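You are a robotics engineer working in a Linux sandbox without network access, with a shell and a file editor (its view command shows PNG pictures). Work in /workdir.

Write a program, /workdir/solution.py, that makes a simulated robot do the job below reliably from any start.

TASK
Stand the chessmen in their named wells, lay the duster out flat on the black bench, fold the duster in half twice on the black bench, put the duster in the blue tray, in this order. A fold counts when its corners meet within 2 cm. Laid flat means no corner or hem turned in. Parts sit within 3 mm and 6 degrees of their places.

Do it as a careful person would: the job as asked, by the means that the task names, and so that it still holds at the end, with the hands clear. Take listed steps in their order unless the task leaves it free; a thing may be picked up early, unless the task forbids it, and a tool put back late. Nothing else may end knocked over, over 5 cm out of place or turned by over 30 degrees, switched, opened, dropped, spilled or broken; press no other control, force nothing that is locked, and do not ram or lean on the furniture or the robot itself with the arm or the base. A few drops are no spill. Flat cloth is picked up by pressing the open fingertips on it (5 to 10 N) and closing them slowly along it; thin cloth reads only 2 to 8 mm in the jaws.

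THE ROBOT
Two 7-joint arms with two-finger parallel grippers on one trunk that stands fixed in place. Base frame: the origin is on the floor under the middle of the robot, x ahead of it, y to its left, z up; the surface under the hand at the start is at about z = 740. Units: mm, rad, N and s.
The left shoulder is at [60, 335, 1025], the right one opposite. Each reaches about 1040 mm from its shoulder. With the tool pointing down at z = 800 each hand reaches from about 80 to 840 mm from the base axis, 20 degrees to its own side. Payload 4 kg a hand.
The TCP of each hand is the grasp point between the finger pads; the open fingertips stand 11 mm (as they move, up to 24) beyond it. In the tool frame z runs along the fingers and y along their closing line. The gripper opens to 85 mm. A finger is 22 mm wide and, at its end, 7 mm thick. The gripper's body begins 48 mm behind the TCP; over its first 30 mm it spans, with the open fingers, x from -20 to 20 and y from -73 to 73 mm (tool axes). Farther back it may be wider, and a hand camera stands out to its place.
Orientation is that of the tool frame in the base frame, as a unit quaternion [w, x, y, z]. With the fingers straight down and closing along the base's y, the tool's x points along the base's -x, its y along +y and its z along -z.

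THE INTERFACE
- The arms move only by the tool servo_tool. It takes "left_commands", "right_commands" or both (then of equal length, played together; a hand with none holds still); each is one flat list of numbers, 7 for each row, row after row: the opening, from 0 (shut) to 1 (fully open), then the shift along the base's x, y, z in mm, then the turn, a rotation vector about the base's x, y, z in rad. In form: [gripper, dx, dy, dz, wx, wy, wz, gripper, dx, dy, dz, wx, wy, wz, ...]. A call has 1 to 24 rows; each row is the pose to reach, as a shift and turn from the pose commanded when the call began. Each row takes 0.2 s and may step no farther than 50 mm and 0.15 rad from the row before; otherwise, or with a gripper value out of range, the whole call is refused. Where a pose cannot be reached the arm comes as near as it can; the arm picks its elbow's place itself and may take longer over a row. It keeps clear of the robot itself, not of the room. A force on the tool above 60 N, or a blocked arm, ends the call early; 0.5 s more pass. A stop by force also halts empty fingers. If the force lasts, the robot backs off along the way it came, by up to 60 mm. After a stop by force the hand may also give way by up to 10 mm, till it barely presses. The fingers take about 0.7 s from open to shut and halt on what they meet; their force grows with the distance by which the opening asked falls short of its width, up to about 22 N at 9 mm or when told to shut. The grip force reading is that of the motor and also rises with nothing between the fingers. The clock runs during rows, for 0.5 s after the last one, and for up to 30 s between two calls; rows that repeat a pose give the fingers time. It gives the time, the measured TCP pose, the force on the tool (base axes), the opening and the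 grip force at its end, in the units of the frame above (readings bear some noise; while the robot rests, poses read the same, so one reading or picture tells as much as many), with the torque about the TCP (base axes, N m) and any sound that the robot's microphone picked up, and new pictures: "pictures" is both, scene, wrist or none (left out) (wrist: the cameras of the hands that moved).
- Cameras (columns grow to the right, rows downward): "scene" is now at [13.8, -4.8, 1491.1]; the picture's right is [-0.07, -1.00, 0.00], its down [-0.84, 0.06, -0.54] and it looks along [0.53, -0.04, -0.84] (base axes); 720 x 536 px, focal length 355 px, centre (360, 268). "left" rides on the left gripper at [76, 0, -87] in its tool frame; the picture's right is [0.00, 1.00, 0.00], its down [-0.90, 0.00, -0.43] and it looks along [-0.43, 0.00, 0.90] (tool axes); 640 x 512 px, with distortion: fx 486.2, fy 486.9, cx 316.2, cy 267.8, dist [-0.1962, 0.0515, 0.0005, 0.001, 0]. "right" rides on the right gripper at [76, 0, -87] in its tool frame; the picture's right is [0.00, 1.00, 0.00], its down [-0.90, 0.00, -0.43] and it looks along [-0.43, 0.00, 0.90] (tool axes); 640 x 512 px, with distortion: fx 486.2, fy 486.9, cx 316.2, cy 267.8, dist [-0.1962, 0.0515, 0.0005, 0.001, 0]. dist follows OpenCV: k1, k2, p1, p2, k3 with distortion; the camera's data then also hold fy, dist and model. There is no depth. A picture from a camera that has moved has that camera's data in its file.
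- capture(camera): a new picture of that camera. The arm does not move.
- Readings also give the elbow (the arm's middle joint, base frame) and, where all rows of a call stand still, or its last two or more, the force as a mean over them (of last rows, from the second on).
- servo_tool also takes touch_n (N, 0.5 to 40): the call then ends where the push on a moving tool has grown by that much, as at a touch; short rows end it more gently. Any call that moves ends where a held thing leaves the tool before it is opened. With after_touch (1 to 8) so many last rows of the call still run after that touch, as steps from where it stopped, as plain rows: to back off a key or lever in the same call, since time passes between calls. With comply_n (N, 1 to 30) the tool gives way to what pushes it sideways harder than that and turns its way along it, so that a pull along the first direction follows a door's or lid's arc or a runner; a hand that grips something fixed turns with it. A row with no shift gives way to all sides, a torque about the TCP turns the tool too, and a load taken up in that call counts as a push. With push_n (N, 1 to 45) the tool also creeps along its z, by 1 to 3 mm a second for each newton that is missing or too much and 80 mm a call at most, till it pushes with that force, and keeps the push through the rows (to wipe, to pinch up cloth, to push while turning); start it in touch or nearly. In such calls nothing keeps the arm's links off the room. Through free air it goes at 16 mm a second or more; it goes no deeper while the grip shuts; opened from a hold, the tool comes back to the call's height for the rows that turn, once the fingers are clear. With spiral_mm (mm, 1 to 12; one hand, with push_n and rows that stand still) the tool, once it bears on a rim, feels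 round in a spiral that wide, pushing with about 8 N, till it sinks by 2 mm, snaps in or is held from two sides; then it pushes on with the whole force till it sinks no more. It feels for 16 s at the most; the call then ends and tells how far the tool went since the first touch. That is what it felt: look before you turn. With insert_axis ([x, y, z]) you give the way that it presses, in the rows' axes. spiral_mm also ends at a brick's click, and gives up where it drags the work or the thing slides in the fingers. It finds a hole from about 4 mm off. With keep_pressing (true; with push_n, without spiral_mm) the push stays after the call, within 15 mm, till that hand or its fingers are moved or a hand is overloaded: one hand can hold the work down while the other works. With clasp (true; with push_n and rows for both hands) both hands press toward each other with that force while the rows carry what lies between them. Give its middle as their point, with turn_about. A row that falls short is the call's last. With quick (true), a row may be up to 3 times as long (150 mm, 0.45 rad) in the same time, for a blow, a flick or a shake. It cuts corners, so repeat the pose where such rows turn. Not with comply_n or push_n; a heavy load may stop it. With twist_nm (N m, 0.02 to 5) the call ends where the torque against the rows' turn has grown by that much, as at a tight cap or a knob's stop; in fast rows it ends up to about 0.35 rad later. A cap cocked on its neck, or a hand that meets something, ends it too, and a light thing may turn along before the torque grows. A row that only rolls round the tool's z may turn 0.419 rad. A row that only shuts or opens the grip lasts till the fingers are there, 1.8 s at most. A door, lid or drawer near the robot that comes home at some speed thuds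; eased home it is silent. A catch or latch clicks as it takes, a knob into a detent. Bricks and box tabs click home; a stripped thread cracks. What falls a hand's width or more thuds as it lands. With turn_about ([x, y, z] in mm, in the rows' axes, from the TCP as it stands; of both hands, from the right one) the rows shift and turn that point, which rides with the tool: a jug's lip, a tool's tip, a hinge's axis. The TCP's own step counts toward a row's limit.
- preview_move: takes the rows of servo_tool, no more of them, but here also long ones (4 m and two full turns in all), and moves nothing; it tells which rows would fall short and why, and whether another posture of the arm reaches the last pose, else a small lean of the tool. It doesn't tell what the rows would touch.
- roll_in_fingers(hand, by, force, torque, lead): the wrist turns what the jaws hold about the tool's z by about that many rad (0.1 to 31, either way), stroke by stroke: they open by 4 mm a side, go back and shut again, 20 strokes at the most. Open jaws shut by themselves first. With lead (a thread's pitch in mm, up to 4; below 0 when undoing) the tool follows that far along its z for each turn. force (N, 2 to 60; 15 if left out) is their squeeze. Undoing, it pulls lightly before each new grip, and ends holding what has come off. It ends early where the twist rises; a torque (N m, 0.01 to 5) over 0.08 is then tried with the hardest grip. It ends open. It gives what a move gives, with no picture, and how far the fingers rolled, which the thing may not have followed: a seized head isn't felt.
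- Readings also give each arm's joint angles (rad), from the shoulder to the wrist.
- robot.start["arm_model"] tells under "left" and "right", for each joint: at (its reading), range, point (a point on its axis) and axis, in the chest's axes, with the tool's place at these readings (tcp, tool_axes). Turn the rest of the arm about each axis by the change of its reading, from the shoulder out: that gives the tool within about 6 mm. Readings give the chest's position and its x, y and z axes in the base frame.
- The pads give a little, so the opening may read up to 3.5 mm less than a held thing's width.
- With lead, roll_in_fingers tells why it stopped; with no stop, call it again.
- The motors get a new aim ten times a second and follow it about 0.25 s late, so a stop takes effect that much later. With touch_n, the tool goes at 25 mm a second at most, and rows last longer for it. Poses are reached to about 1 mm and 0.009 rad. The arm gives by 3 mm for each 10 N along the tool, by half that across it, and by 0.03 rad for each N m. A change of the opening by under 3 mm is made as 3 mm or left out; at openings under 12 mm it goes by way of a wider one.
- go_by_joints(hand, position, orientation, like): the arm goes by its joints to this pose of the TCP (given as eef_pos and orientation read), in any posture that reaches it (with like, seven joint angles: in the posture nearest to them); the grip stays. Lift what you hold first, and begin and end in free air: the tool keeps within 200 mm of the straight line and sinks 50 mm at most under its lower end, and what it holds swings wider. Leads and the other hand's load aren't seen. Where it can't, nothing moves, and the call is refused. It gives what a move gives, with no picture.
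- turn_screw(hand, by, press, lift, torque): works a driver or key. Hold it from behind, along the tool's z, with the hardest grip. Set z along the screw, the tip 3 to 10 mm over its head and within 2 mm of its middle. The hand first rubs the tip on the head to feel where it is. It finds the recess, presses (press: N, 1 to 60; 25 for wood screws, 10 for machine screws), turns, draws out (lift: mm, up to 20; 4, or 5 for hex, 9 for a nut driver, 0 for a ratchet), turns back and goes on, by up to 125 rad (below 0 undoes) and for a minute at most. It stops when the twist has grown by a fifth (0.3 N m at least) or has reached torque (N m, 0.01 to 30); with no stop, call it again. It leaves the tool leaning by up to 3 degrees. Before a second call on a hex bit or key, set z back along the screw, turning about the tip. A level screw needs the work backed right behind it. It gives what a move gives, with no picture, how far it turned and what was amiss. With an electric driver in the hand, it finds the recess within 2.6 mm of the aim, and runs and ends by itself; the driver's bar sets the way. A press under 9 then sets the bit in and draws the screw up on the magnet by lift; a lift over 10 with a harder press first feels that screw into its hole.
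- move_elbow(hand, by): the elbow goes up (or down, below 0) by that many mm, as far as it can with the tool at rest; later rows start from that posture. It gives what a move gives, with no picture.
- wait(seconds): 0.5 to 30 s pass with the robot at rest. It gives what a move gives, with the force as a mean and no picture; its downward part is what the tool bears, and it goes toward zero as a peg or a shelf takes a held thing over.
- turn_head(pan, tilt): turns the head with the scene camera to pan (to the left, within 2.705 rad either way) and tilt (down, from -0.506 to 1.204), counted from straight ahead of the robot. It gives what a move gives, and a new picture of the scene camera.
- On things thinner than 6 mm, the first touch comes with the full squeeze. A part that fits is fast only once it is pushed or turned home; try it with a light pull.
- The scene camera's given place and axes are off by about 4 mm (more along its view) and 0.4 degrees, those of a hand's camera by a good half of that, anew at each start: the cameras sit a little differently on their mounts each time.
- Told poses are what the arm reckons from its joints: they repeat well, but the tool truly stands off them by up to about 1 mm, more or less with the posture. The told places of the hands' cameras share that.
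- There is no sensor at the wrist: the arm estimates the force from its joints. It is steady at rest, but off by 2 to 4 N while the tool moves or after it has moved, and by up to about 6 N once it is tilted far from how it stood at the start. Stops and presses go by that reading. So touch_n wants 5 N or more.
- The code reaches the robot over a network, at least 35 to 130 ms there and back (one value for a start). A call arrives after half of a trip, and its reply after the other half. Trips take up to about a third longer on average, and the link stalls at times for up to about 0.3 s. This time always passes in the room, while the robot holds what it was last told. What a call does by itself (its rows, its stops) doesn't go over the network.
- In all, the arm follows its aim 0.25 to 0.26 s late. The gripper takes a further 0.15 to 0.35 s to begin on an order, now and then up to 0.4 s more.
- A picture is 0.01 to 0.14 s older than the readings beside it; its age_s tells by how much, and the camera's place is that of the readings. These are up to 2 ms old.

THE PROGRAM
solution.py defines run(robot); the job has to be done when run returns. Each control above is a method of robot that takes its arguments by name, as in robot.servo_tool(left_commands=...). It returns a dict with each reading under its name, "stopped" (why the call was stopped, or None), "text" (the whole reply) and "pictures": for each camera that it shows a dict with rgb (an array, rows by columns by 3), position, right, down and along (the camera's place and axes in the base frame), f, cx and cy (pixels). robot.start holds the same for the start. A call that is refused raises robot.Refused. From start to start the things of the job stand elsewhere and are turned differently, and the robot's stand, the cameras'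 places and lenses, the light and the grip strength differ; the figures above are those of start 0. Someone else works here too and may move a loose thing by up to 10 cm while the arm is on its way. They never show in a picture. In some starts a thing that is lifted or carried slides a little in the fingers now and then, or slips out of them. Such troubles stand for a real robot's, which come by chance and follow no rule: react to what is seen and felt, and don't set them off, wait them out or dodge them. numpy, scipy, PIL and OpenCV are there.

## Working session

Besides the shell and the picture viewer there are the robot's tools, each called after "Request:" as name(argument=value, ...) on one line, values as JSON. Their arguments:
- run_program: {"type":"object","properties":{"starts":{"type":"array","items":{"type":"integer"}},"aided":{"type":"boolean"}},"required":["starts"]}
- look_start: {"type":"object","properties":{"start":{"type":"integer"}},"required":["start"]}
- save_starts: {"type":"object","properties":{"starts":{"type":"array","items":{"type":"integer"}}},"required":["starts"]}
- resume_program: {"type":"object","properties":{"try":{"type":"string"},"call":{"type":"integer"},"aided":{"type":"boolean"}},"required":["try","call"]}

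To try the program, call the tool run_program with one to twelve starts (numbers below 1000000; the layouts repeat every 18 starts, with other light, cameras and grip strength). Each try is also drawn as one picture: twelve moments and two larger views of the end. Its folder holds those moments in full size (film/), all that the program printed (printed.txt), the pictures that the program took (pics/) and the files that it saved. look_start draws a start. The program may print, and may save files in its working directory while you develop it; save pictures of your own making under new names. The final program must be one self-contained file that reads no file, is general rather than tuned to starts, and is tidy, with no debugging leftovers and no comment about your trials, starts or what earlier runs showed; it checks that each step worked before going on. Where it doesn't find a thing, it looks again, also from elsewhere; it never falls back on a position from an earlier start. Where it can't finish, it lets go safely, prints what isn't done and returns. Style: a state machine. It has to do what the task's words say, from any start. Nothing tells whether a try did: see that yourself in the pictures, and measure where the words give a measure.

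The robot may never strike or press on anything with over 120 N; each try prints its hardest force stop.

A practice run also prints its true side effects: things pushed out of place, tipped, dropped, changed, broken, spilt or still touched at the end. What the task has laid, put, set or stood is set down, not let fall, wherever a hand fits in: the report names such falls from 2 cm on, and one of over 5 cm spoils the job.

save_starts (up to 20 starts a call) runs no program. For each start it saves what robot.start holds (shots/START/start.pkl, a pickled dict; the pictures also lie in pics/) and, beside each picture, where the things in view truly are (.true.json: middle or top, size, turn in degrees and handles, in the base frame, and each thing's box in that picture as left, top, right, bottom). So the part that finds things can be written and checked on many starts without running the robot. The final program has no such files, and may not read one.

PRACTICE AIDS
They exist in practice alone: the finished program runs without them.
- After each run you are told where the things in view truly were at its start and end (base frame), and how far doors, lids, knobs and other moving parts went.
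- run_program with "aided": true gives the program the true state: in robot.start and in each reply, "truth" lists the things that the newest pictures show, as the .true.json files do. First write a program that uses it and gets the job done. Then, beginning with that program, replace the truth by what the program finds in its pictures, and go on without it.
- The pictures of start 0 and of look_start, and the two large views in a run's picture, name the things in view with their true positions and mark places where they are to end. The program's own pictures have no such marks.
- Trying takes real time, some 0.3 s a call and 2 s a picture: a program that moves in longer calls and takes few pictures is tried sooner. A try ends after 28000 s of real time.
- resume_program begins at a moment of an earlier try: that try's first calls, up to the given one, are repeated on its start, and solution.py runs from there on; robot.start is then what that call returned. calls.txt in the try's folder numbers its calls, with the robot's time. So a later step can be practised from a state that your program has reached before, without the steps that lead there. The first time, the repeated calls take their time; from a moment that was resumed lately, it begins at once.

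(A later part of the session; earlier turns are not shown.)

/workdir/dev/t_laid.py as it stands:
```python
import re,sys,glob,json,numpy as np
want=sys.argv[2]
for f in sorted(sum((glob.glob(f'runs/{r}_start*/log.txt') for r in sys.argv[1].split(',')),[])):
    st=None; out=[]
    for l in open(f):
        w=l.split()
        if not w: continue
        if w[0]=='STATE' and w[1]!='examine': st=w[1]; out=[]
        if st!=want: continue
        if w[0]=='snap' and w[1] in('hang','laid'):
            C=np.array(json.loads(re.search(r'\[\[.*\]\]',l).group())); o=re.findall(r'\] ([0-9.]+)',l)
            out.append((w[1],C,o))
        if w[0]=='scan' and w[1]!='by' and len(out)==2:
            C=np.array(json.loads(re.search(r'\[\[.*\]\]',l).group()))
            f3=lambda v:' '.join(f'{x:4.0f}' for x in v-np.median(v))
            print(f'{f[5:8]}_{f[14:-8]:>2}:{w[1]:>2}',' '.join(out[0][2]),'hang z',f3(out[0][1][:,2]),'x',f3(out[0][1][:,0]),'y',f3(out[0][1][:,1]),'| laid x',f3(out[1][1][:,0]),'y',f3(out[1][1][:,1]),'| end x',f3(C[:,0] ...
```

View /workdir/pics/m.png

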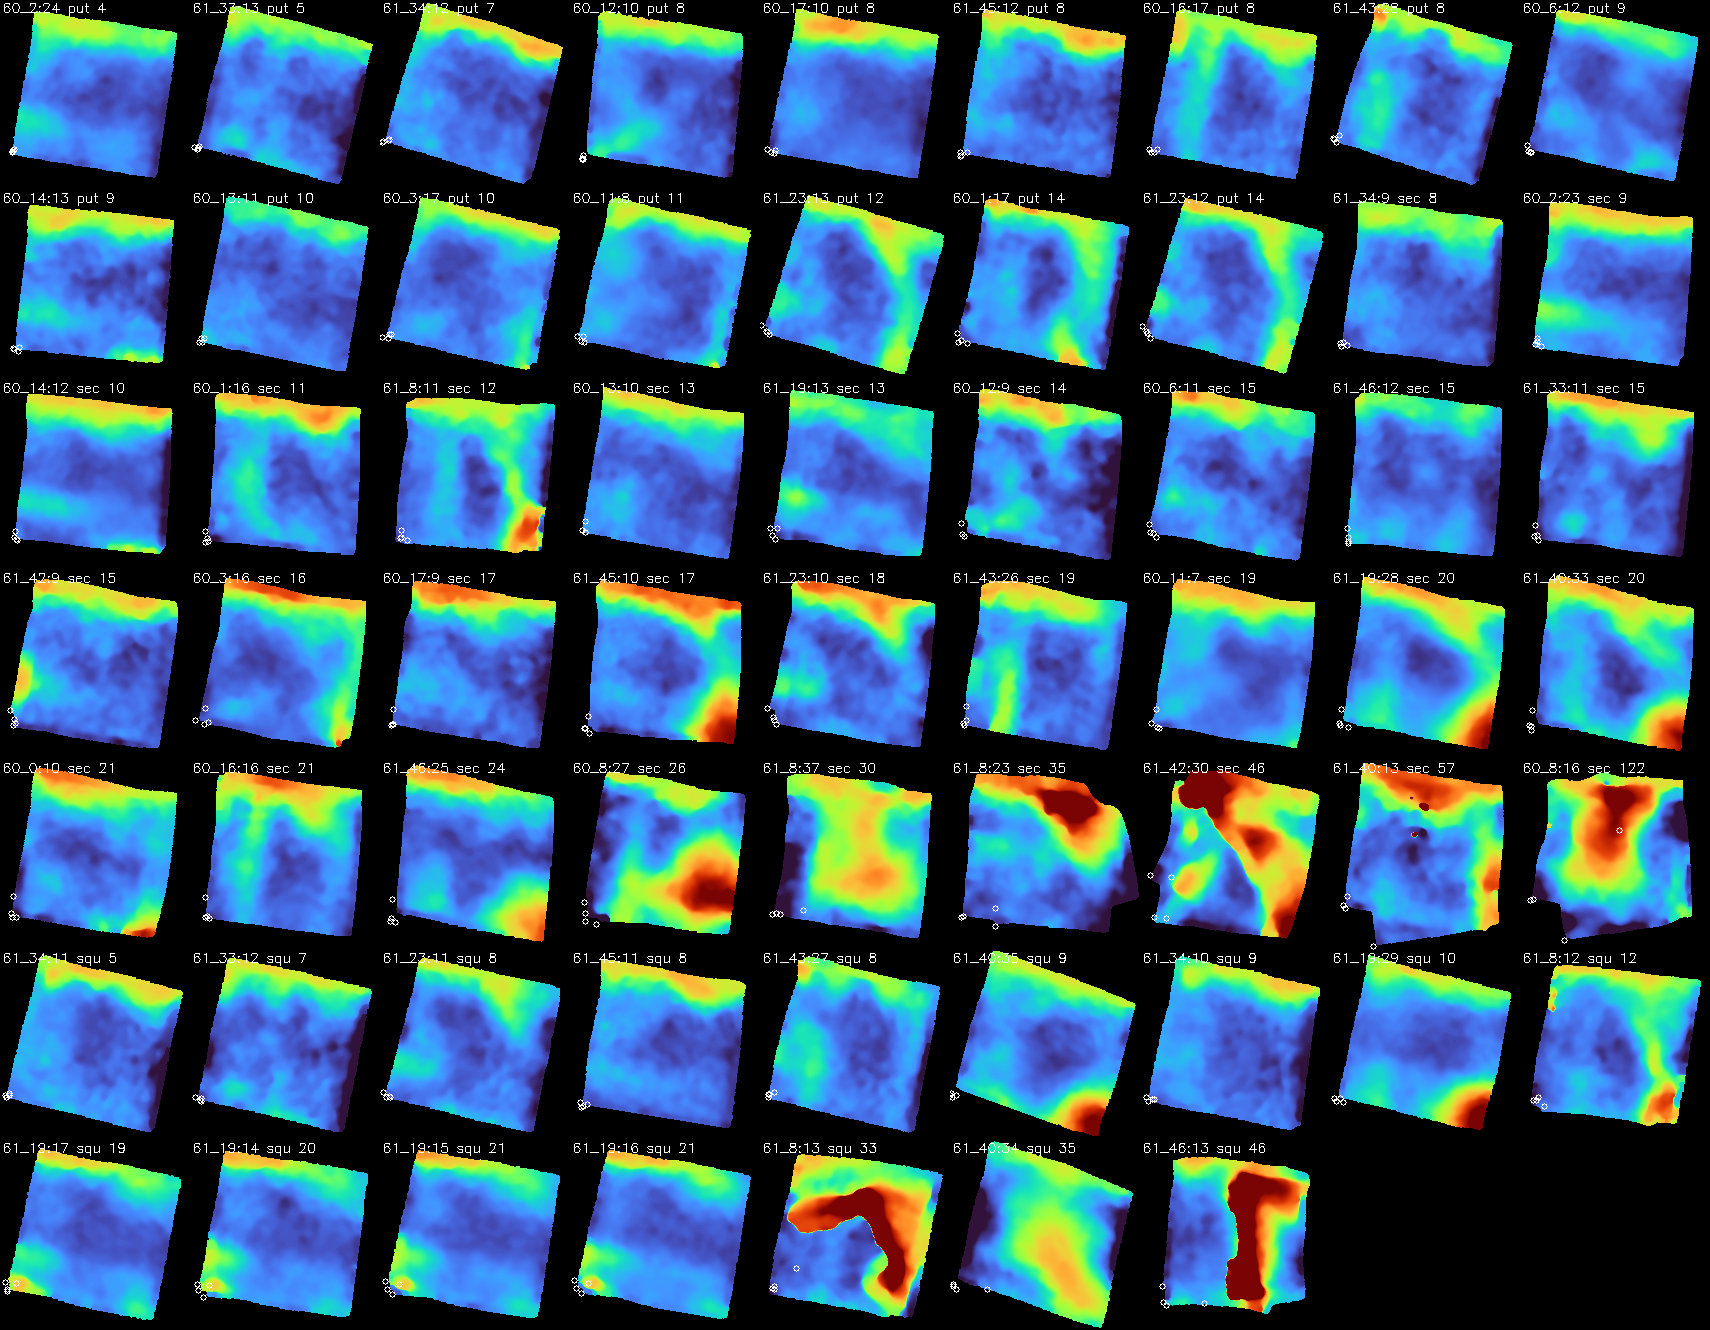

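```bash
cd /workdir; for r in 060 061; do for f in runs/${r}_start*/log.txt; do grep -A1 -E "pinched .* 34 " $f | grep -E "pinched|scooped" | cut -c1-200 | sed "s|^|${f:5:11} |"; done; done | cut -c1-190; cat dev/snaps.py
```

```text
060_start1/   pinched right [545.3, 67.6] 34 3.6
060_start1/   snap scooped call 647 l [452.0, 380.6, 989.0] 85.3 r [527.3, 69.8, 745.4] 3.6 [[-110, 59, -4], [-120, 56, -4], [-122, 60, -4], [-118, 57, -2]]
060_start11   pinched right [597.2, -20.3] 34 2.8
060_start11   snap scooped call 394 l [454.2, 380.4, 977.4] 24.0 r [578.9, -17.6, 746.3] 2.8 [[-122, 64, -5], [-120, 67, -5], [-115, 71, 0], [-103, 67, -5]]
060_start12   pinched right [436.5, -45.0] 34 3.6
060_start12   snap scooped call 457 l [451.9, 380.6, 988.1] 85.2 r [419.8, -43.8, 747.8] 3.6 [[-120, 63, -1], [-108, 65, -7], [-121, 61, -6], [-120, 63, -5]]
060_start13   pinched right [544.0, -74.6] 34 4.9
060_start13   snap scooped call 466 l [454.2, 380.9, 977.4] 23.5 r [527.2, -77.8, 745.6] 4.9 [[-118, -66, -5], [-107, -66, -5], [-115, -68, 2], [-118, -66, 1]]
060_start14   pinched right [501.6, -17.2] 34 3.2
060_start14   snap scooped call 507 l [452.2, 379.8, 988.8] 85.1 r [483.8, -14.8, 745.3] 3.2 [[-116, 62, 3], [-111, 60, -4], [-120, 58, -3], [-119, 60, 3]]
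060_start16   pinched right [550.6, -54.5] 34 2.7
060_start16   snap scooped call 631 l [454.3, 380.6, 977.6] 24.5 r [532.3, -57.5, 745.2] 2.7 [[-115, -67, -2], [-118, -64, -4], [-116, -67, -4], [-97, -67, -3]]
060_start17   pinched right [525.6, -44.7] 34 2.7
060_start17   snap scooped call 424 l [451.7, 380.6, 988.5] 85.3 r [508.9, -47.7, 745.5] 2.7 [[-119, -68, -5], [-119, -68, -5], [-118, -69, -1], [-103, -68, -5]]
060_start2/   pinched right [540.1, 52.9] 34 3.1
060_start2/   snap scooped call 745 l [452.1, 381.7, 988.9] 85.2 r [521.9, 56.4, 744.1] 3.1 [[-114, 61, 0], [-111, 60, -3], [-118, 58, -3], [-117, 63, -3]]
060_start3/   pinched right [525.7, -38.9] 34 2.9
060_start3/   snap scooped call 615 l [454.6, 380.0, 977.5] 24.1 r [508.5, -35.8, 745.1] 2.9 [[-122, 67, -4], [-119, 63, -1], [-117, 76, 0], [-105, 67, -4]]
060_start6/   pinched right [496.4, -59.9] 34 3.2
060_start6/   snap scooped call 480 l [452.1, 380.1, 989.1] 85.3 r [478.8, -63.2, 745.5] 3.2 [[-107, -70, -4], [-119, -65, -2], [-121, -62, -4], [-116, -67, -4]]
061_start19   pinched right [538.0, 66.1] 34 4.5
061_start19   snap scooped call 541 l [451.7, 380.7, 989.1] 85.1 r [520.7, 68.6, 744.1] 4.5 [[-113, 66, -3], [-114, 58, 5], [-123, 60, -2], [-120, 64, -3]]
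061_start19   pinched right [522.5, 65.4] 34 4.8
061_start19   snap scooped call 567 l [452.7, 380.2, 989.0] 85.1 r [504.4, 65.1, 745.1] 4.8 [[-115, 60, -4], [-118, 45, 10], [-128, 50, -3], [-122, 57, -4]]
061_start19   pinched right [521.3, 66.2] 34 4.5
061_start19   snap scooped call 593 l [452.8, 380.8, 988.9] 85.1 r [504.5, 65.9, 744.9] 4.5 [[-113, 65, -4], [-117, 50, 11], [-127, 56, -3], [-121, 62, -4]]
061_start19   pinched right [521.9, 66.3] 34 4.5
061_start19   snap scooped call 619 l [451.7, 380.2, 990.0] 85.1 r [504.4, 66.6, 743.9] 4.5 [[-113, 64, -3], [-116, 49, 13], [-127, 54, -2], [-120, 61, -3]]
061_start19   pinched right [537.3, 64.6] 34 3.2
061_start19   snap scooped call 972 l [451.6, 379.9, 989.1] 85.1 r [519.5, 68.5, 745.2] 3.2 [[-118, 69, 4], [-122, 59, -3], [-120, 67, -4], [-103, 67, -4]]
061_start23   pinched right [552.3, -58.5] 34 3.1
061_start23   snap scooped call 474 l [454.4, 380.5, 977.2] 24.5 r [534.8, -61.5, 743.5] 3.1 [[-105, -75, -3], [-116, -68, 0], [-121, -64, -2], [-118, -67, -3]]
061_start23   pinched right [537.1, -61.8] 34 3.1
061_start23   snap scooped call 506 l [454.3, 380.5, 977.3] 24.5 r [518.6, -62.6, 743.5] 3.1 [[-116, -61, -3], [-123, -53, 0], [-123, -52, -2], [-122, -56, -3]]
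061_start23   pinched right [553.5, -401.4] 34 3.1
061_start23   snap scooped call 537 l [455.0, 380.2, 977.1] 24.5 r [536.3, -401.9, 748.8] 3.1 [[-118, -61, -4], [-127, -50, -1], [-121, -56, -3], [-124, -55, -4]]
061_start33   pinched right [551.1, -62.5] 34 3.5
061_start33   snap scooped call 514 l [454.5, 380.1, 977.5] 23.5 r [532.4, -64.7, 744.6] 3.5 [[-118, -62, -3], [-121, -61, -4], [-117, -66, -4], [-106, -65, -4]]
061_start33   pinched right [538.2, -60.8] 34 3.3
061_start33   snap scooped call 546 l [454.4, 380.2, 976.9] 23.5 r [520.7, -61.9, 745.7] 3.3 [[-124, -55, -3], [-125, -54, -4], [-122, -59, -4], [-122, -53, -5]]
061_start34   pinched right [548.2, -60.1] 34 4.8
061_start34   snap scooped call 452 l [454.7, 380.4, 977.2] 23.9 r [530.6, -62.4, 746.6] 4.8 [[-118, -59, -6], [-119, -65, -5], [-118, -66, -4], [-116, -64, -6]]
061_start34   pinched right [534.4, -59.3] 34 2.7
061_start34   snap scooped call 478 l [453.7, 380.1, 977.2] 23.9 r [516.9, -59.8, 746.8] 2.7 [[-122, -53, -5], [-124, -59, -5], [-122, -61, -3], [-122, -55, -6]]
061_start34   pinched right [533.8, -59.2] 34 4.4
061_start34   snap scooped call 510 l [454.2, 380.6, 976.9] 23.9 r [515.9, -59.2, 746.9] 4.4 [[-120, -54, -5], [-125, -56, -5], [-124, -58, -4], [-122, -54, -6]]
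061_start40   pinched right [512.7, -25.5] 34 3.1
061_start40   snap scooped call 1105 l [451.9, 380.4, 988.9] 85.2 r [494.5, -22.7, 744.9] 3.1 [[-115, 67, -2], [-121, 65, -3], [-116, 65, -4], [-100, 66, -4]]
061_start40   pinched right [496.2, -25.6] 34 3.1
061_start40   snap scooped call 1131 l [451.8, 379.1, 989.7] 85.2 r [477.6, -23.5, 744.6] 3.1 [[-120, 60, 0], [-122, 57, 0], [-118, 60, -4], [-117, 25, -4]]
061_start42   pinched right [499.9, -61.7] 34 1.6
061_start42   snap scooped call 445 l [451.6, 380.3, 988.7] 85.1 r [482.9, -65.3, 745.6] 1.6 [[-112, -76, -5], [-119, -66, -2], [-130, -69, -5], [-127, -68, -5]]
061_start42   pinched right [486.7, -71.4] 34 1.9
061_start42   snap scooped call 473 l [452.5, 380.5, 988.9] 85.1 r [468.2, -71.7, 746.1] 1.9 [[-117, -62, -5], [-123, -53, -2], [-134, -54, -5], [-131, -53, -5]]
061_start42   pinched right [471.3, -73.5] 34 1.9
061_start42   snap scooped call 500 l [452.7, 380.3, 988.7] 85.1 r [452.2, -73.3, 745.5] 1.9 [[-120, -56, -5], [-126, -47, -2], [-137, -46, -5], [-134, -46, -5]]
061_start42   pinched right [455.4, -75.0] 34 1.9
061_start42   snap scooped call 527 l [451.9, 380.1, 989.0] 85.1 r [437.5, -72.9, 745.8] 1.9 [[-121, -51, -5], [-127, -42, -2], [-138, -41, -5], [-135, -41, -5]]
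061_start43   pinched right [545.1, -63.1] 34 2.8
061_start43   snap scooped call 938 l [454.5, 380.6, 977.7] 23.6 r [527.2, -66.1, 747.7] 2.8 [[-102, -62, -7], [-115, -62, -4], [-118, -63, -5], [-121, -63, -5]]
061_start43   pinched right [526.0, -10.8] 34 3.6
061_start43   snap scooped call 970 l [454.4, 380.8, 977.2] 23.6 r [507.9, -12.1, 746.2] 3.6 [[-119, -46, -5], [-121, -51, -1], [-123, -52, -2], [-126, -51, -2]]
061_start45   pinched right [551.4, 17.9] 34 2.8
061_start45   snap scooped call 465 l [451.4, 379.4, 989.5] 85.1 r [533.4, 20.8, 745.4] 2.8 [[-119, 60, -4], [-124, 57, -4], [-120, 61, -2], [-107, 59, -4]]
061_start45   pinched right [542.4, 16.3] 34 2.8
061_start45   snap scooped call 498 l [451.7, 380.8, 989.3] 85.1 r [524.5, 17.0, 745.3] 2.8 [[-122, 53, -3], [-126, 49, -3], [-126, 52, -2], [-123, 45, -4]]
061_start46   pinched right [575.8, 20.1] 34 2.6
061_start46   snap scooped call 538 l [454.7, 380.5, 976.9] 24.4 r [558.2, 22.0, 748.0] 2.6 [[-112, 56, -7], [-125, 53, -7], [-127, 54, -5], [-109, 52, -1]]
061_start46   pinched right [577.2, 20.1] 34 2.0
061_start46   snap scooped call 901 l [455.6, 380.9, 977.0] 24.1 r [559.8, 21.8, 745.5] 2.0 [[-136, 57, -3], [-114, 58, -4], [-125, 58, -2], [-137, 53, -3]]
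061_start8/   pinched right [590.4, -22.2] 34 3.3
061_start8/   snap scooped call 487 l [454.8, 381.0, 977.7] 24.1 r [573.2, -19.7, 745.5] 3.3 [[-112, 57, -5], [-119, 58, -5], [-120, 59, -3], [-123, 51, -1]]
061_start8/   pinched right [577.9, -73.2] 34 3.3
061_start8/   snap scooped call 512 l [454.6, 380.8, 977.4] 24.1 r [560.2, -72.6, 746.5] 3.3 [[-118, 52, -6], [-121, 53, -5], [-122, 56, -5], [-106, 39, -1]]
import sys,glob,cv2,numpy as np
# snaps.py RUN [pattern]: one row per start with the snapshots and the scans after folds
rows=[]
for d in sorted(glob.glob(f'runs/{sys.argv[1]}*'),key=lambda f:int(f.split('start')[1])):
    F=[f for f in sorted(glob.glob(d+'/snap*.png')) if len(sys.argv)<3 or any(k in f for k in sys.argv[2].split(','))]
    for f in F:
        im=cv2.imread(f); cv2.putText(im,d.split('start')[1],(3,194),0,.6,(0,255,0),2); rows.append(im)
n=6; rows=rows[:48]
while len(rows)%n: rows.append(rows[0]*0)
cv2.imwrite('pics/m.png',np.vstack([np.hstack(rows[i:i+n]) for i in range(0,len(rows),n)]))
```

```bash
cd /workdir; python3 dev/t_laid.py 060,061 second_fold | cut -c1-220; grep -E "^lane|^ hang|arch|stretched" runs/061_start8/log.txt | grep -B1 -A4 -E "hang" | cut -c1-150 | head -60
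```

```text
060_ 0:10 3.6 3.2 hang z    4   12   -5   -4 x   -3    8    3   -4 y    5   -1    1   -2 | laid x    2   17   -2   -3 y    3   -3    2   -2 | end x    2   18   -2   -3 y    2   -3    2   -2 z 1 1 1 2
060_ 1:16 4.0 2.3 hang z    3   -3   -6    3 x   14    6   -8   -6 y    2   -0    0  -10 | laid x    8   -1   -3    1 y    2   -2    2   -2 | end x    8   -2   -2    2 y    1   -2    1   -1 z 1 1 1 3
060_11: 7 3.2 2.4 hang z   -8   -4    8    4 x    8   -8  -31   15 y   -2   -0    4    0 | laid x   -2   -2    2   16 y   -2   -0    6    0 | end x   -3   -2    2   16 y   -2   -0    6    0 z 1 1 6 1
060_12: 9 4.4 2.8 hang z    6    4   -4   -4 x  -22   10    0   -0 y    6   -0    0   -2 | laid x    1   11   -2   -1 y    0    2   -2   -0 | end x    0   11   -2    0 y    0    2   -2    0 z 7 1 2 3
060_13:10 2.3 3.5 hang z   -6    2    2   -2 x   14   20  -16  -14 y   -2    2   -4    2 | laid x   -2    9    1   -1 y    0    0   -3    0 | end x   -1   10    1   -1 y    0    0   -3    0 z 1 1 8 7
060_14:12 4.4 2.3 hang z    2    0   -5    0 x   -6   24    6   -8 y    1    2   -1   -3 | laid x    1    7   -2   -1 y    2    0   -2    0 | end x    1    7   -2   -1 y    2    0   -2   -0 z 8 1 2 7
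060_16:16 2.4 2.7 hang z    2   -2   -2   12 x  -30   -8   14    8 y    2   -2   -4    2 | laid x   -0   -2    0   20 y   -2    2    0   -0 | end x   -0   -2    0   20 y   -1    3    1   -1 z 2 1 1 2
060_17: 9 2.4 4.1 hang z   -4   -4    4    6 x    0   -0  -16   14 y    0    1   -3    0 | laid x    0    0    0   16 y    0    0   -2    1 | end x    0    0   -1   15 y    0   -0   -2    0 z 1 2 6 1
060_ 2:23 4.3 2.4 hang z    8    0   -1    0 x  -14   16    2   -2 y    2   -8   -2    2 | laid x    2    4   -4   -2 y    0   -0   -4    2 | end x    2    4   -4   -2 y    0   -0   -4    2 z 4 1 1 1
060_ 3:16 3.2 2.5 hang z   -8   -4    4    4 x   10  -14  -10   24 y    2   -2   16   -2 | laid x   -2   -2    2   12 y    1   -3   11   -1 | end x   -3   -1    1   13 y    0   -4   10   -0 z 1 4 5 1
060_ 6:11 2.3 4.1 hang z    6   -0   -8    0 x   28   -6    3   -3 y    0   -3    8    0 | laid x    8    0   -6   -0 y   -2    0    6   -0 | end x    8   -0   -4    0 y   -2    2    4   -2 z 2 4 2 2
060_ 8:16 3.0 1.9 hang z   20  -18  -20   18 x  -24   34   24  -24 y   14  -17  -12   12 | laid x   -0   70  -40    0 y   18  -68  -16   16 | end x   -0   70  -40    0 y   19  -68  -16   16 z 1 1 1 1
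060_ 8:27 3.0 1.9 hang z   10   -4   -4    4 x   22    4   -6   -4 y    6   -4    3   -3 | laid x   14   -8   -4    4 y    1  -11    0    0 | end x   15   -7   -4    4 y    2  -11    0    0 z 1 1 7 4
061_19:13 3.8 2.6 hang z    4    6   -8   -4 x   16  -10   -2    2 y    8   -4   -4    4 | laid x    3    5   -7   -3 y    4   -3   -2    2 | end x    4    4   -8   -4 y    4   -3   -2    2 z 1 8 2 1
061_19:28 3.5 2.6 hang z    4   -4   -4    8 x  -21   -2    2    7 y   -0  -12    0    0 | laid x    2   -4   -2   14 y    2   -8    0   -0 | end x    1   -3   -1   15 y    2   -8    0    0 z 9 2 1 1
061_23:10 2.4 3.7 hang z    4    4   -8   -4 x   14  -13   -8    8 y  -10   -0    6    0 | laid x   10    2   -6   -2 y   -5   -1    4    1 | end x   10    2   -6   -2 y   -6   -0    2    0 z 1 4 2 1
061_33:11 2.9 3.5 hang z    4   -5   -4    5 x   -6   -2    2    2 y    4    2   -2   -2 | laid x    1   -4   -1   11 y    1    2   -2   -1 | end x    0   -4   -0   10 y    1    2   -2   -1 z 2 1 1 1
061_34: 9 4.0 4.8 hang z   -2    0    8    0 x    1   -1  -26   10 y    4   -2   -6    2 | laid x   -2   -2    2    2 y    5   -1   -3    1 | end x   -1   -2    1    2 y    5   -1   -2    1 z 1 1 4 1
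061_40:13 2.9 2.4 hang z  -44   -2    8    2 x   12  -12  -26   22 y  -26    0    4   -0 | laid x  -40   -2    2   10 y  -28    0    2   -0 | end x  -40   -2    2   10 y  -28    1    3   -1 z 1 1 2 1
061_40:33 3.6 2.4 hang z    3   -4   -3    6 x  -12  -19   12   19 y    3   -4    0    0 | laid x    0   -6   -0   12 y    1   -1   -1    2 | end x    0   -4   -0   16 y    2   -0   -0    0 z 3 2 1 1
061_42: 9 2.4 3.2 hang z    4    9   -4   -4 x   14  -10   -4    4 y   -0   -4    0    4 | laid x    9    3   -4   -3 y   -2    0   -0    2 | end x   11    2   -4   -2 y   -4    0   -0    2 z 1 4 1 1
061_42:30 1.9 2.9 hang z   18   24  -22  -18 x    7   -7  -12    8 y  -12   12   -2    2 | laid x   22   22  -22  -22 y   -8   20   -6    6 | end x   22   20  -20  -21 y   -9   12   -6    6 z 1 4 10 7
061_43:26 2.8 3.6 hang z    7    5   -5   -6 x   26  -18   -4    4 y    3    4   -4   -3 | laid x   14    2   -2   -3 y    0    4   -2   -0 | end x   16    2   -2   -4 y    1    1   -2   -1 z 1 4 3 2
061_45:10 3.2 2.1 hang z   -3   -5    3   12 x    7   -7   -9   17 y    4    0   -1    0 | laid x   -0   -6    0   10 y    1   -2    3   -1 | end x    0   -5    0   12 y    1   -3    2   -1 z 1 1 4 1
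061_46:12 4.0 2.3 hang z    8   -4   -6    4 x   12    8   -8  -16 y    3   -1    0    0 | laid x   11   -2   -4    2 y    1   -1    0    0 | end x   11   -2   -4    2 y    1    0    0    0 z 1 1 3 9
061_46:25 2.6 2.3 hang z   -8   13    8   -8 x    6   15  -19   -6 y    0    1    0   -8 | laid x   -2   20    2   -2 y    0    0   -0   -4 | end x   -2   20    2   -2 y    0    0   -0   -4 z 1 1 2 1
061_ 8:11 4.4 3.3 hang z    4   -2   -0    0 x   12    3   -3  -11 y   -1    1    3   -4 | laid x    7    0    0   -2 y   -0    0    2   -6 | end x    8    0   -0   -2 y   -0    0    2   -6 z 1 2 3 5
061_ 8:23 3.3 4.4 hang z  -10   -2    2    8 x    5   -5  -20   13 y  -14   14   16  -15 | laid x  -11    0    0    7 y  -16   16   16  -16 | end x  -10    0   -0    8 y  -16   16   18  -16 z 1 1 4 0
061_ 8:37 3.7 1.9 hang z    1   -4   -1    6 x   20   14  -14  -22 y    0   -0   -6    4 | laid x    2   -1    0    0 y  -24   -2    2    6 | end x    4   -0    0   -0 y  -24   -2    2    6 z 1 1 1 3
  stretched 259.15 6.62 1.9 1.9
 hang 4.43 1.41 2 [518.0, -174.5] -90 0.5 0
 hang 3.67 0.97 2 [568.5, -46.0] 0 0.2 -3
  snap arch call 454 l [511.6, -68.3, 762.9] 60.3 r [516.6, -180.5, 793.0] 3.3 [[126, -4, -21], [128, -2, -22], [-128, -11, -22], [-129, -21, -21]]
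  arch 54 58.75
  stretched 123.8 1.18 4.4 3.3
 hang 2.11 1.12 1 [568.5, -74.0] 0 0.2 7
 hang 2.07 0.97 1 [568.5, -24.0] 0 0 3
  stretched 215.04 3.9 3.3 2.2
  stretched 254.05 3.86 2.2 2.2
  stretched 260.1 3.7 1.9 1.9
 hang 4.66 2.33 2 [538.7, -153.8] -105 0.3 75
 hang 3.77 0.97 2 [568.5, -46.0] 0 0.2 16
  snap arch call 762 l [571.1, -47.7, 763.4] 60.3 r [542.0, -150.3, 794.6] 4.4 [[105, -76, -20], [-124, 14, -22], [-125, 11, -21], [98, -72, -20]]
  arch 54 28.75
  stretched 124.12 1.05 3.3 4.4
  stretched 221.5 3.6 3.3 4.1
--
  stretched 262.8 5.75 2.2 1.9
 hang 4.67 2.33 2 [538.7, -153.8] -105 0.3 75
 hang 3.81 0.97 2 [568.5, -46.0] 0 0.2 16
  snap arch call 1079 l [574.3, -52.0, 763.5] 60.3 r [542.8, -158.6, 793.9] 1.9 [[120, -40, -22], [118, -41, -23], [-123, 21, -23], [-128, 27, -20]]
  arch 54 26.25
  stretched 122.43 0.98 3.7 1.9
```

```bash
cd /workdir; cat dev/t_near.py; python3 dev/t_near.py 060,061 2>&1 | cut -c1-200 | head -70
```

```text
import re,sys,glob,json,numpy as np
rows=[]
for f in sorted(sum((glob.glob(f'runs/{r}_start*/log.txt') for r in sys.argv[1].split(',')),[])):
    for l in open(f):
        w=l.split()
        if w and w[0]=='scan' and w[1]!='by':
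            m=re.search(r'\[\[.*\]\]',l); C=np.array(json.loads(m.group())) if m else None; n=w[1]; op=w[7]
        if w[:2]==['untidy','0'] and C is not None:
            u=np.array(json.loads(re.search(r'\[.*?\]',l).group()))
            if u.max()<2.2:
                S=np.linalg.norm(C[:,:2]-np.roll(C[:,:2],1,0),axis=1); D=np.linalg.norm(C[:2,:2]-C[2:,:2],axis=1)
                rows.append((u.max(),f'{f[5:8]}_{f[14:-8]}:{n}',u.argmax(),u.tolist(),op,S.round().astype(int).tolist(),D.round().astype(int).tolist(),(C[:,2]-740).astype(int).tolist()))
for r in sorted(rows): print(*r[1:])
061_42:7 1 [0.4, 0.51, 0.32, 0.34, 0.32, 0.46, -0.44] 0.99 [293, 292, 293, 295] [417, 413] [1, 1, 4, 4]
061_42:17 5 [0.13, 0.3, 0.33, 0.24, 0.17, 0.53, -0.32] 0.98 [291, 292, 293, 291] [418, 407] [1, 1, 6, 10]
061_33:9 1 [0.53, 0.54, 0.4, 0.54, 0.28, 0.43, -1.47] 1.0 [293, 288, 296, 299] [414, 417] [1, 1, 1, 1]
061_8:21 3 [0.46, 0.27, 0.38, 0.56, 0.3, 0.45, -1.62] 1.0 [295, 290, 292, 298] [418, 413] [1, 5, 1, 2]
061_23:8 3 [0.25, 0.25, 0.34, 0.59, 0.19, 0.47, -0.6] 1.0 [294, 293, 296, 290] [417, 413] [1, 1, 1, 1]
060_12:7 3 [0.44, 0.38, 0.55, 0.61, 0.41, 0.42, -1.0] 1.0 [292, 292, 293, 291] [415, 411] [4, 6, 5, 1]
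060_13:8 3 [0.44, 0.47, 0.45, 0.65, 0.26, 0.46, -0.97] 1.0 [293, 291, 291, 293] [415, 411] [1, 11, 5, 1]
061_8:9 0 [0.65, 0.61, 0.43, 0.63, 0.31, 0.53, -0.74] 1.0 [295, 282, 295, 296] [412, 414] [3, 1, 3, 1]
060_2:21 5 [0.51, 0.49, 0.54, 0.46, 0.39, 0.67, -0.87] 1.0 [294, 286, 296, 294] [411, 417] [1, 3, 1, 1]
061_19:11 0 [0.68, 0.54, 0.46, 0.51, 0.48, 0.46, -1.22] 0.99 [298, 287, 287, 296] [417, 409] [4, 8, 1, 1]
061_46:23 1 [0.49, 0.7, 0.54, 0.68, 0.67, 0.68, -0.12] 1.0 [295, 292, 288, 289] [419, 404] [1, 1, 1, 1]
061_19:26 3 [0.47, 0.44, 0.47, 0.71, 0.42, 0.56, -1.25] 1.0 [296, 285, 290, 297] [420, 405] [5, 15, 1, 1]
060_1:14 3 [0.12, 0.65, 0.61, 0.73, 0.43, 0.68, 0.73] 0.98 [288, 291, 286, 294] [419, 401] [1, 1, 1, 1]
060_3:14 5 [0.21, 0.46, 0.62, 0.71, 0.33, 0.75, -0.02] 0.99 [292, 290, 290, 296] [419, 407] [1, 1, 1, 4]
060_11:5 5 [0.15, 0.62, 0.57, 0.29, 0.27, 0.76, 0.72] 1.0 [294, 286, 295, 296] [415, 413] [1, 1, 4, 1]
060_17:7 5 [0.4, 0.44, 0.41, 0.48, 0.62, 0.76, -0.85] 1.0 [297, 294, 297, 284] [421, 408] [4, 1, 3, 2]
060_16:14 3 [0.36, 0.43, 0.55, 0.79, 0.43, 0.59, 0.05] 1.0 [295, 289, 287, 288] [415, 404] [1, 5, 2, 1]
061_40:31 3 [0.58, 0.28, 0.5, 0.79, 0.22, 0.41, -1.31] 0.99 [295, 295, 287, 293] [412, 416] [1, 1, 1, 3]
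061_42:28 2 [0.43, 0.7, 0.8, 0.67, 0.42, 0.63, 0.33] 0.98 [282, 289, 297, 295] [415, 407] [1, 1, 1, 8]
061_45:8 3 [0.58, 0.29, 0.55, 0.8, 0.43, 0.59, -0.96] 0.99 [289, 291, 298, 292] [418, 409] [1, 1, 1, 1]
060_0:8 3 [0.2, 0.52, 0.58, 0.81, 0.32, 0.77, 0.57] 1.0 [292, 289, 291, 291] [417, 405] [1, 1, 2, 1]
060_14:10 1 [0.41, 0.82, 0.52, 0.55, 0.46, 0.66, -0.29] 1.0 [294, 294, 294, 291] [418, 412] [1, 1, 5, 1]
061_46:10 3 [0.34, 0.19, 0.54, 0.82, 0.29, 0.49, -1.38] 1.0 [293, 295, 294, 290] [416, 413] [1, 1, 5, 2]
060_6:9 3 [0.43, 0.6, 0.56, 0.87, 0.48, 0.56, 0.5] 0.99 [280, 288, 288, 285] [407, 400] [1, 1, 7, 14]
061_19:9 3 [0.45, 0.57, 0.79, 0.89, 0.31, 0.6, 0.36] 1.0 [292, 289, 289, 294] [412, 411] [5, 6, 2, 5]
061_34:7 1 [0.4, 0.89, 0.64, 0.73, 0.38, 0.65, 0.58] 0.98 [287, 290, 296, 292] [412, 412] [1, 1, 1, 1]
060_8:25 6 [0.67, 0.76, 0.5, 0.76, 0.49, 0.76, 0.93] 1.0 [296, 287, 286, 289] [416, 403] [1, 12, 1, 1]
060_8:14 1 [0.59, 0.95, 0.58, 0.77, 0.42, 0.45, 0.41] 0.99 [290, 296, 292, 283] [409, 412] [1, 1, 1, 1]
061_40:11 3 [0.39, 0.26, 0.6, 0.96, 0.27, 0.5, -1.33] 1.0 [297, 290, 286, 293] [413, 412] [1, 10, 1, 2]
061_43:24 3 [0.69, 0.67, 0.71, 0.96, 0.43, 0.68, -1.12] 0.99 [292, 280, 294, 292] [404, 415] [1, 1, 1, 8]
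061_8:35 3 [0.56, 0.79, 0.6, 0.98, 0.31, 0.56, 0.33] 0.98 [296, 291, 283, 292] [409, 413] [2, 3, 6, 1]
061_43:14 3 [0.56, 0.17, 0.62, 1.03, 0.17, 0.52, -1.65] 1.0 [290, 292, 293, 289] [408, 415] [1, 1, 1, 6]
061_19:22 3 [0.4, 0.29, 0.74, 1.08, 0.29, 0.43, -0.89] 0.99 [293, 285, 285, 288] [414, 400] [4, 19, 1, 1]
061_43:23 3 [0.35, 0.64, 0.87, 1.09, 0.1, 0.67, 0.25] 0.98 [286, 286, 291, 287] [404, 409] [1, 1, 1, 12]
061_43:12 3 [0.4, -0.01, 0.71, 1.1, 0.2, 0.46, -1.56] 1.0 [291, 289, 293, 291] [410, 413] [1, 1, 1, 9]
061_46:22 3 [0.27, 0.32, 0.86, 1.1, 0.19, 0.55, 0.38] 0.97 [293, 288, 293, 288] [417, 405] [1, 1, 1, 1]
060_2:18 3 [0.36, 0.14, 0.7, 1.11, 0.13, 0.43, -1.57] 1.0 [293, 295, 293, 287] [413, 413] [1, 6, 1, 1]
061_46:20 2 [0.27, 0.85, 1.12, 1.02, 0.22, 0.79, 0.61] 0.98 [289, 286, 296, 294] [417, 407] [1, 1, 1, 1]
061_46:9 3 [0.59, 0.4, 1.08, 1.12, 0.31, 0.87, -0.25] 1.0 [291, 291, 297, 283] [412, 410] [1, 1, 10, 3]
061_19:23 3 [0.53, 0.38, 0.82, 1.13, 0.32, 0.52, -0.2] 0.99 [296, 283, 285, 291] [416, 401] [3, 18, 1, 1]
061_43:20 3 [0.22, 0.12, 0.76, 1.14, 0.06, 0.52, -0.74] 0.99 [289, 288, 291, 286] [407, 409] [1, 1, 1, 12]
060_13:7 3 [0.54, 0.5, 0.84, 1.18, 0.22, 0.61, -1.03] 0.99 [287, 282, 294, 293] [409, 409] [1, 10, 2, 1]
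061_43:18 3 [0.29, 0.3, 0.76, 1.19, 0.16, 0.47, -0.19] 1.0 [286, 287, 292, 281] [405, 405] [1, 1, 1, 13]
061_43:22 3 [0.44, 0.2, 0.87, 1.21, 0.11, 0.46, -0.56] 0.99 [287, 290, 288, 285] [403, 410] [1, 1, 1, 12]
060_2:17 3 [0.44, 0.24, 0.88, 1.24, 0.28, 0.45, -0.5] 1.0 [293, 292, 289, 288] [412, 409] [1, 5, 1, 1]
061_19:24 3 [0.44, 0.56, 0.79, 1.29, 0.28, 0.5, -0.55] 0.99 [294, 284, 287, 294] [415, 404] [7, 19, 1, 1]
060_1:11 3 [0.52, 0.96, 0.89, 1.33, 0.52, 0.7, 0.66] 0.99 [279, 290, 297, 290] [405, 413] [1, 1, 1, 1]
061_43:8 6 [0.6, 0.95, 0.68, 1.02, 0.31, 1.03, 1.34] 0.99 [289, 285, 295, 278] [401, 411] [1, 1, 1, 9]
061_19:25 1 [0.5, 1.39, 0.79, 1.06, 0.85, 1.19, 0.76] 0.99 [297, 272, 293, 292] [417, 399] [7, 7, 1, 1]
061_19:8 6 [0.55, 0.66, 0.76, 0.82, 0.65, 0.58, 1.44] 1.0 [284, 291, 297, 287] [421, 398] [5, 7, 3, 15]
061_42:6 6 [0.75, 0.66, 0.66, 0.75, 0.55, 0.7, 1.47] 0.98 [287, 288, 295, 286] [416, 402] [1, 1, 4, 4]
060_16:11 6 [0.37, 1.3, 0.74, 0.85, 0.3, 1.07, 1.61] 0.99 [287, 284, 290, 293] [407, 409] [1, 6, 3, 1]
061_43:5 6 [0.13, 0.76, 0.49, 0.79, 0.12, 0.51, 1.63] 0.97 [289, 288, 291, 283] [405, 409] [1, 1, 1, 7]
061_46:8 6 [0.18, 0.72, 1.49, 1.17, 0.21, 0.72, 1.64] 0.97 [292, 285, 293, 285] [413, 404] [1, 1, 2, 3]
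061_46:19 6 [0.1, 1.25, 1.22, 1.02, 0.33, 0.87, 1.65] 0.97 [288, 286, 297, 293] [415, 408] [1, 1, 1, 1]
061_40:10 6 [0.26, 0.66, 0.62, 1.05, 0.38, 0.56, 1.69] 0.99 [291, 287, 284, 293] [409, 408] [3, 9, 1, 2]
061_0:26 1 [0.71, 1.78, 0.63, 0.96, 0.7, 1.06, 1.4] 0.97 [294, 289, 271, 294] [403, 409] [1, 1, 1, 10]
060_2:16 6 [0.73, 1.66, 1.51, 1.19, 1.07, 1.09, 1.79] 0.98 [291, 290, 273, 285] [413, 392] [1, 4, 1, 3]
061_19:21 6 [0.53, 1.0, 0.9, 1.39, 0.63, 0.73, 1.85] 0.99 [292, 278, 271, 293] [410, 392] [8, 20, 1, 1]
060_3:12 6 [0.12, 0.59, 0.74, 0.94, 0.24, 0.43, 1.94] 0.97 [288, 291, 290, 285] [409, 407] [1, 1, 1, 12]
060_1:8 6 [-0.12, 0.39, 1.14, 1.67, 0.41, 0.82, 2.0] 0.99 [271, 292, 290, 286] [418, 387] [1, 1, 1, 1]
060_1:13 3 [0.54, 1.05, 1.37, 2.03, 0.71, 1.21, 0.02] 0.98 [279, 295, 296, 264] [417, 383] [1, 1, 1, 1]
060_16:12 6 [0.11, 0.73, 0.88, 1.05, 0.08, 0.9, 2.12] 0.96 [292, 286, 280, 291] [405, 408] [1, 5, 3, 1]
060_1:9 3 [-0.04, 0.32, 1.4, 2.12, 0.42, 0.87, 1.11] 0.99 [271, 292, 290, 286] [418, 387] [1, 1, 1, 1]
061_42:27 6 [0.34, 1.47, 1.09, 0.88, 0.49, 0.7, 2.13] 0.98 [272, 291, 297, 295] [412, 404] [1, 1, 1, 8]
```

```bash
cd /workdir; grep -n -B14 -A3 "SETBACK.*measured one" runs/061_start40/log.txt | cut -c1-260 | head -60; sed -n 155,162p runs/061_start40/trace.txt | cut -c1-300
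```

```text
105-STATE seat t 239.1 rt 307.7
106-  in hand 144 BISHOP [0.1, 0.1, 0.0] 0.08 -0.07 deep [0.0, 0.1, 0.1] 0.08 o 20.4 TRUE [5.3, 0.3, 22.5] [-0.6, -0.1, 0.1] 0
107-  down [0.3, -0.0, -4.4] [-0.0, -0.0, 0.2] 20.4 stopped in row 6 (left hand): the force on the tool changed by as much as was asked; the commanded pose now lies on the row's line, as far along as the tool got
108-STATE release t 244.0 rt 314.63
109-  in well 3 [0.3, -0.3, 0.0] 0.12 t 246.8 rt 318.55
110-STATE choose t 246.8 rt 318.55
111-choose KNIGHT [355.1, 370.0, 740.0] [0.0, 0.0, 1.0] well 5 [0.0, 5.7] 0.0 8.0 t 246.8
112-STATE take t 246.8 rt 318.61
113-  hover [355.0, 369.4, 740.0] 151.11 0.16
114-  hover [354.9, 369.7, 740.0] 151.11 0.21
115-  gripped 12.8 14
116-  in hand 158 KNIGHT [-0.0, 0.3, -0.0] 0.06 -0.02 deep [-0.0, 0.3, -0.1] 0.06 o 12.8 TRUE [0.9, 0.1, 33.2] [-1.3, -0.1, 0.1] 0
117-STATE carry t 260.1 rt 335.3
118-short left [432.8, 313.8, 847.0] [559.7, 222.9, 871.1] [-0.2, -0.3, 19.7] [0.0, 0.5, -0.1, 1.9, 0.1, 0.8, 0.2] stopped in row 4 (left hand): the held thing left the tool; the commanded pose is now the measured one
119:SETBACK Setback('the left hand did not arrive: stopped in row 4 (left hand): the held thing left the tool; the commanded pose is now the measured one') t 261.2 call 160
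120-STATE clear_stand t 265.2 rt 339.99
121-stand seen [528.0, 207.0, 0.1] 0.65
122-red 3 4 spots [[365.0, 362.0]]
--
131-  in well 6 [1.1, -58.1, 0.0] 0.93 t 273.1 rt 350.3
132-  in well 7 [26.0, -41.8, 0.0] 2.48 t 273.1 rt 350.33
133-red 3 4 spots [[365.0, 362.0]]
134-STATE identify t 273.1 rt 350.6
135-  fit KNIGHT [368.9, 359.6, 740.0] face 150.47 axis [0.0, 0.0, 1.0] 0.16 ROOK 0.83
136-STATE choose t 277.2 rt 357.0
137-choose KNIGHT [368.9, 359.6, 740.0] [0.0, 0.0, 1.0] well 5 [0.0, 5.7] 0.0 8.78 t 277.2
138-STATE take t 277.2 rt 357.07
139-  hover [369.0, 359.6, 740.0] 153.72 0.17
140-  hover [369.1, 359.7, 740.0] 153.72 0.19
141-  gripped 12.8 14
142-  in hand 177 KNIGHT [-0.2, -0.3, -0.0] 0.08 -0.0 deep [-0.0, -0.3, -0.3] 0.07 o 12.8 TRUE [2.0, -0.1, 32.9] [-1.0, 0.1, 0.1] 0
143-STATE carry t 289.4 rt 372.85
144-short left [512.5, 255.6, 859.9] [559.2, 222.0, 870.9] [0.1, -0.0, 6.9] [0.1, 0.6, -0.0, 1.6, 0.0, 1.0, -0.1] stopped in row 6 (left hand): the held thing left the tool; the commanded pose is now the measured one
145:SETBACK Setback('the left hand did not arrive: stopped in row 6 (left hand): the held thing left the tool; the commanded pose is now the measured one') t 291.1 call 179
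146-STATE clear_stand t 295.1 rt 378.06
147-stand seen [528.0, 204.0, 0.1] 0.65
148-red 3 4 spots [[451.1, 298.2]]
155 256.3 servo_t touch_n=9 |l 356.1 369.9 802.0 F 0.6 -0.3 -0.4 o 28.1 q -0.1 0.5 -0.1 2.2 0.2 0.5 0.4 |r 379.8 -478.7 1060.5 F -0.7 0.9 0.1 o 85.2 q -0.2 0.1 0.2 1.7 -0.0 1.3 2.0 
156 257.5 servo_t |l 356.1 369.9 802.2 F 0.6 -0.2 -0.4 o 17.2 q -0.1 0.5 -0.1 2.2 0.2 0.5 0.4 |r 379.8 -478.7 1060.5 F -0.8 1.0 0.2 o 85.2 q -0.2 0.1 0.2 1.7 -0.0 1.3 2.0 
157 258.7 servo_t |l 356.1 370.0 802.1 F 0.5 -0.2 -0.4 o 12.8 q -0.1 0.5 -0.1 2.2 0.2 0.5 0.4 |r 379.8 -478.7 1060.5 F -0.7 1.0 0.0 o 85.2 q -0.2 0.1 0.2 1.7 -0.0 1.3 2.0 
158 258.7 capture camera=left |l 356.1 370.0 802.1 F 0.5 -0.2 -0.4 o 12.8 q -0.1 0.5 -0.1 2.2 0.2 0.5 0.4 |r 379.8 -478.7 1060.5 F -0.7 1.0 0.0 o 85.2 q -0.2 0.1 0.2 1.7 -0.0 1.3 2.0 
159 260.1 servo_t |l 355.7 370.2 832.3 F -0.7 -0.1 -1.5 o 12.8 q -0.2 0.4 -0.1 2.2 0.2 0.6 0.4 |r 379.8 -478.7 1060.5 F -0.5 0.8 0.3 o 85.2 q -0.2 0.1 0.2 1.7 -0.0 1.3 2.0 
160 261.2 servo_t |l 432.8 313.8 847.0 F 1.1 0.7 -0.2 o 0.0 q 0.0 0.5 -0.1 1.9 0.1 0.8 0.2 |r 379.7 -478.7 1060.5 F 0.0 1.1 0.9 o 85.2 q -0.2 0.1 0.2 1.7 -0.0 1.3 2.0 stopped in row 4 (left hand): the held thing left the tool; the comman
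161 262.6 servo_t |l 432.8 313.7 846.9 F 0.2 0.2 -1.7 o 30.0 q 0.0 0.5 -0.1 1.9 0.1 0.8 0.2 |r 379.8 -478.7 1060.4 F 0.0 1.2 0.5 o 85.2 q -0.2 0.1 0.2 1.7 -0.0 1.3 2.0 
162 265.2 servo_t |l 432.8 314.3 914.7 F 0.1 0.0 -1.9 o 30.0 q -0.0 0.4 -0.1 1.9 0.1 1.0 0.2 |r 379.8 -478.7 1060.5 F 0.0 1.1 0.7 o 85.2 q -0.2 0.1 0.2 1.7 -0.0 1.3 2.0 
```

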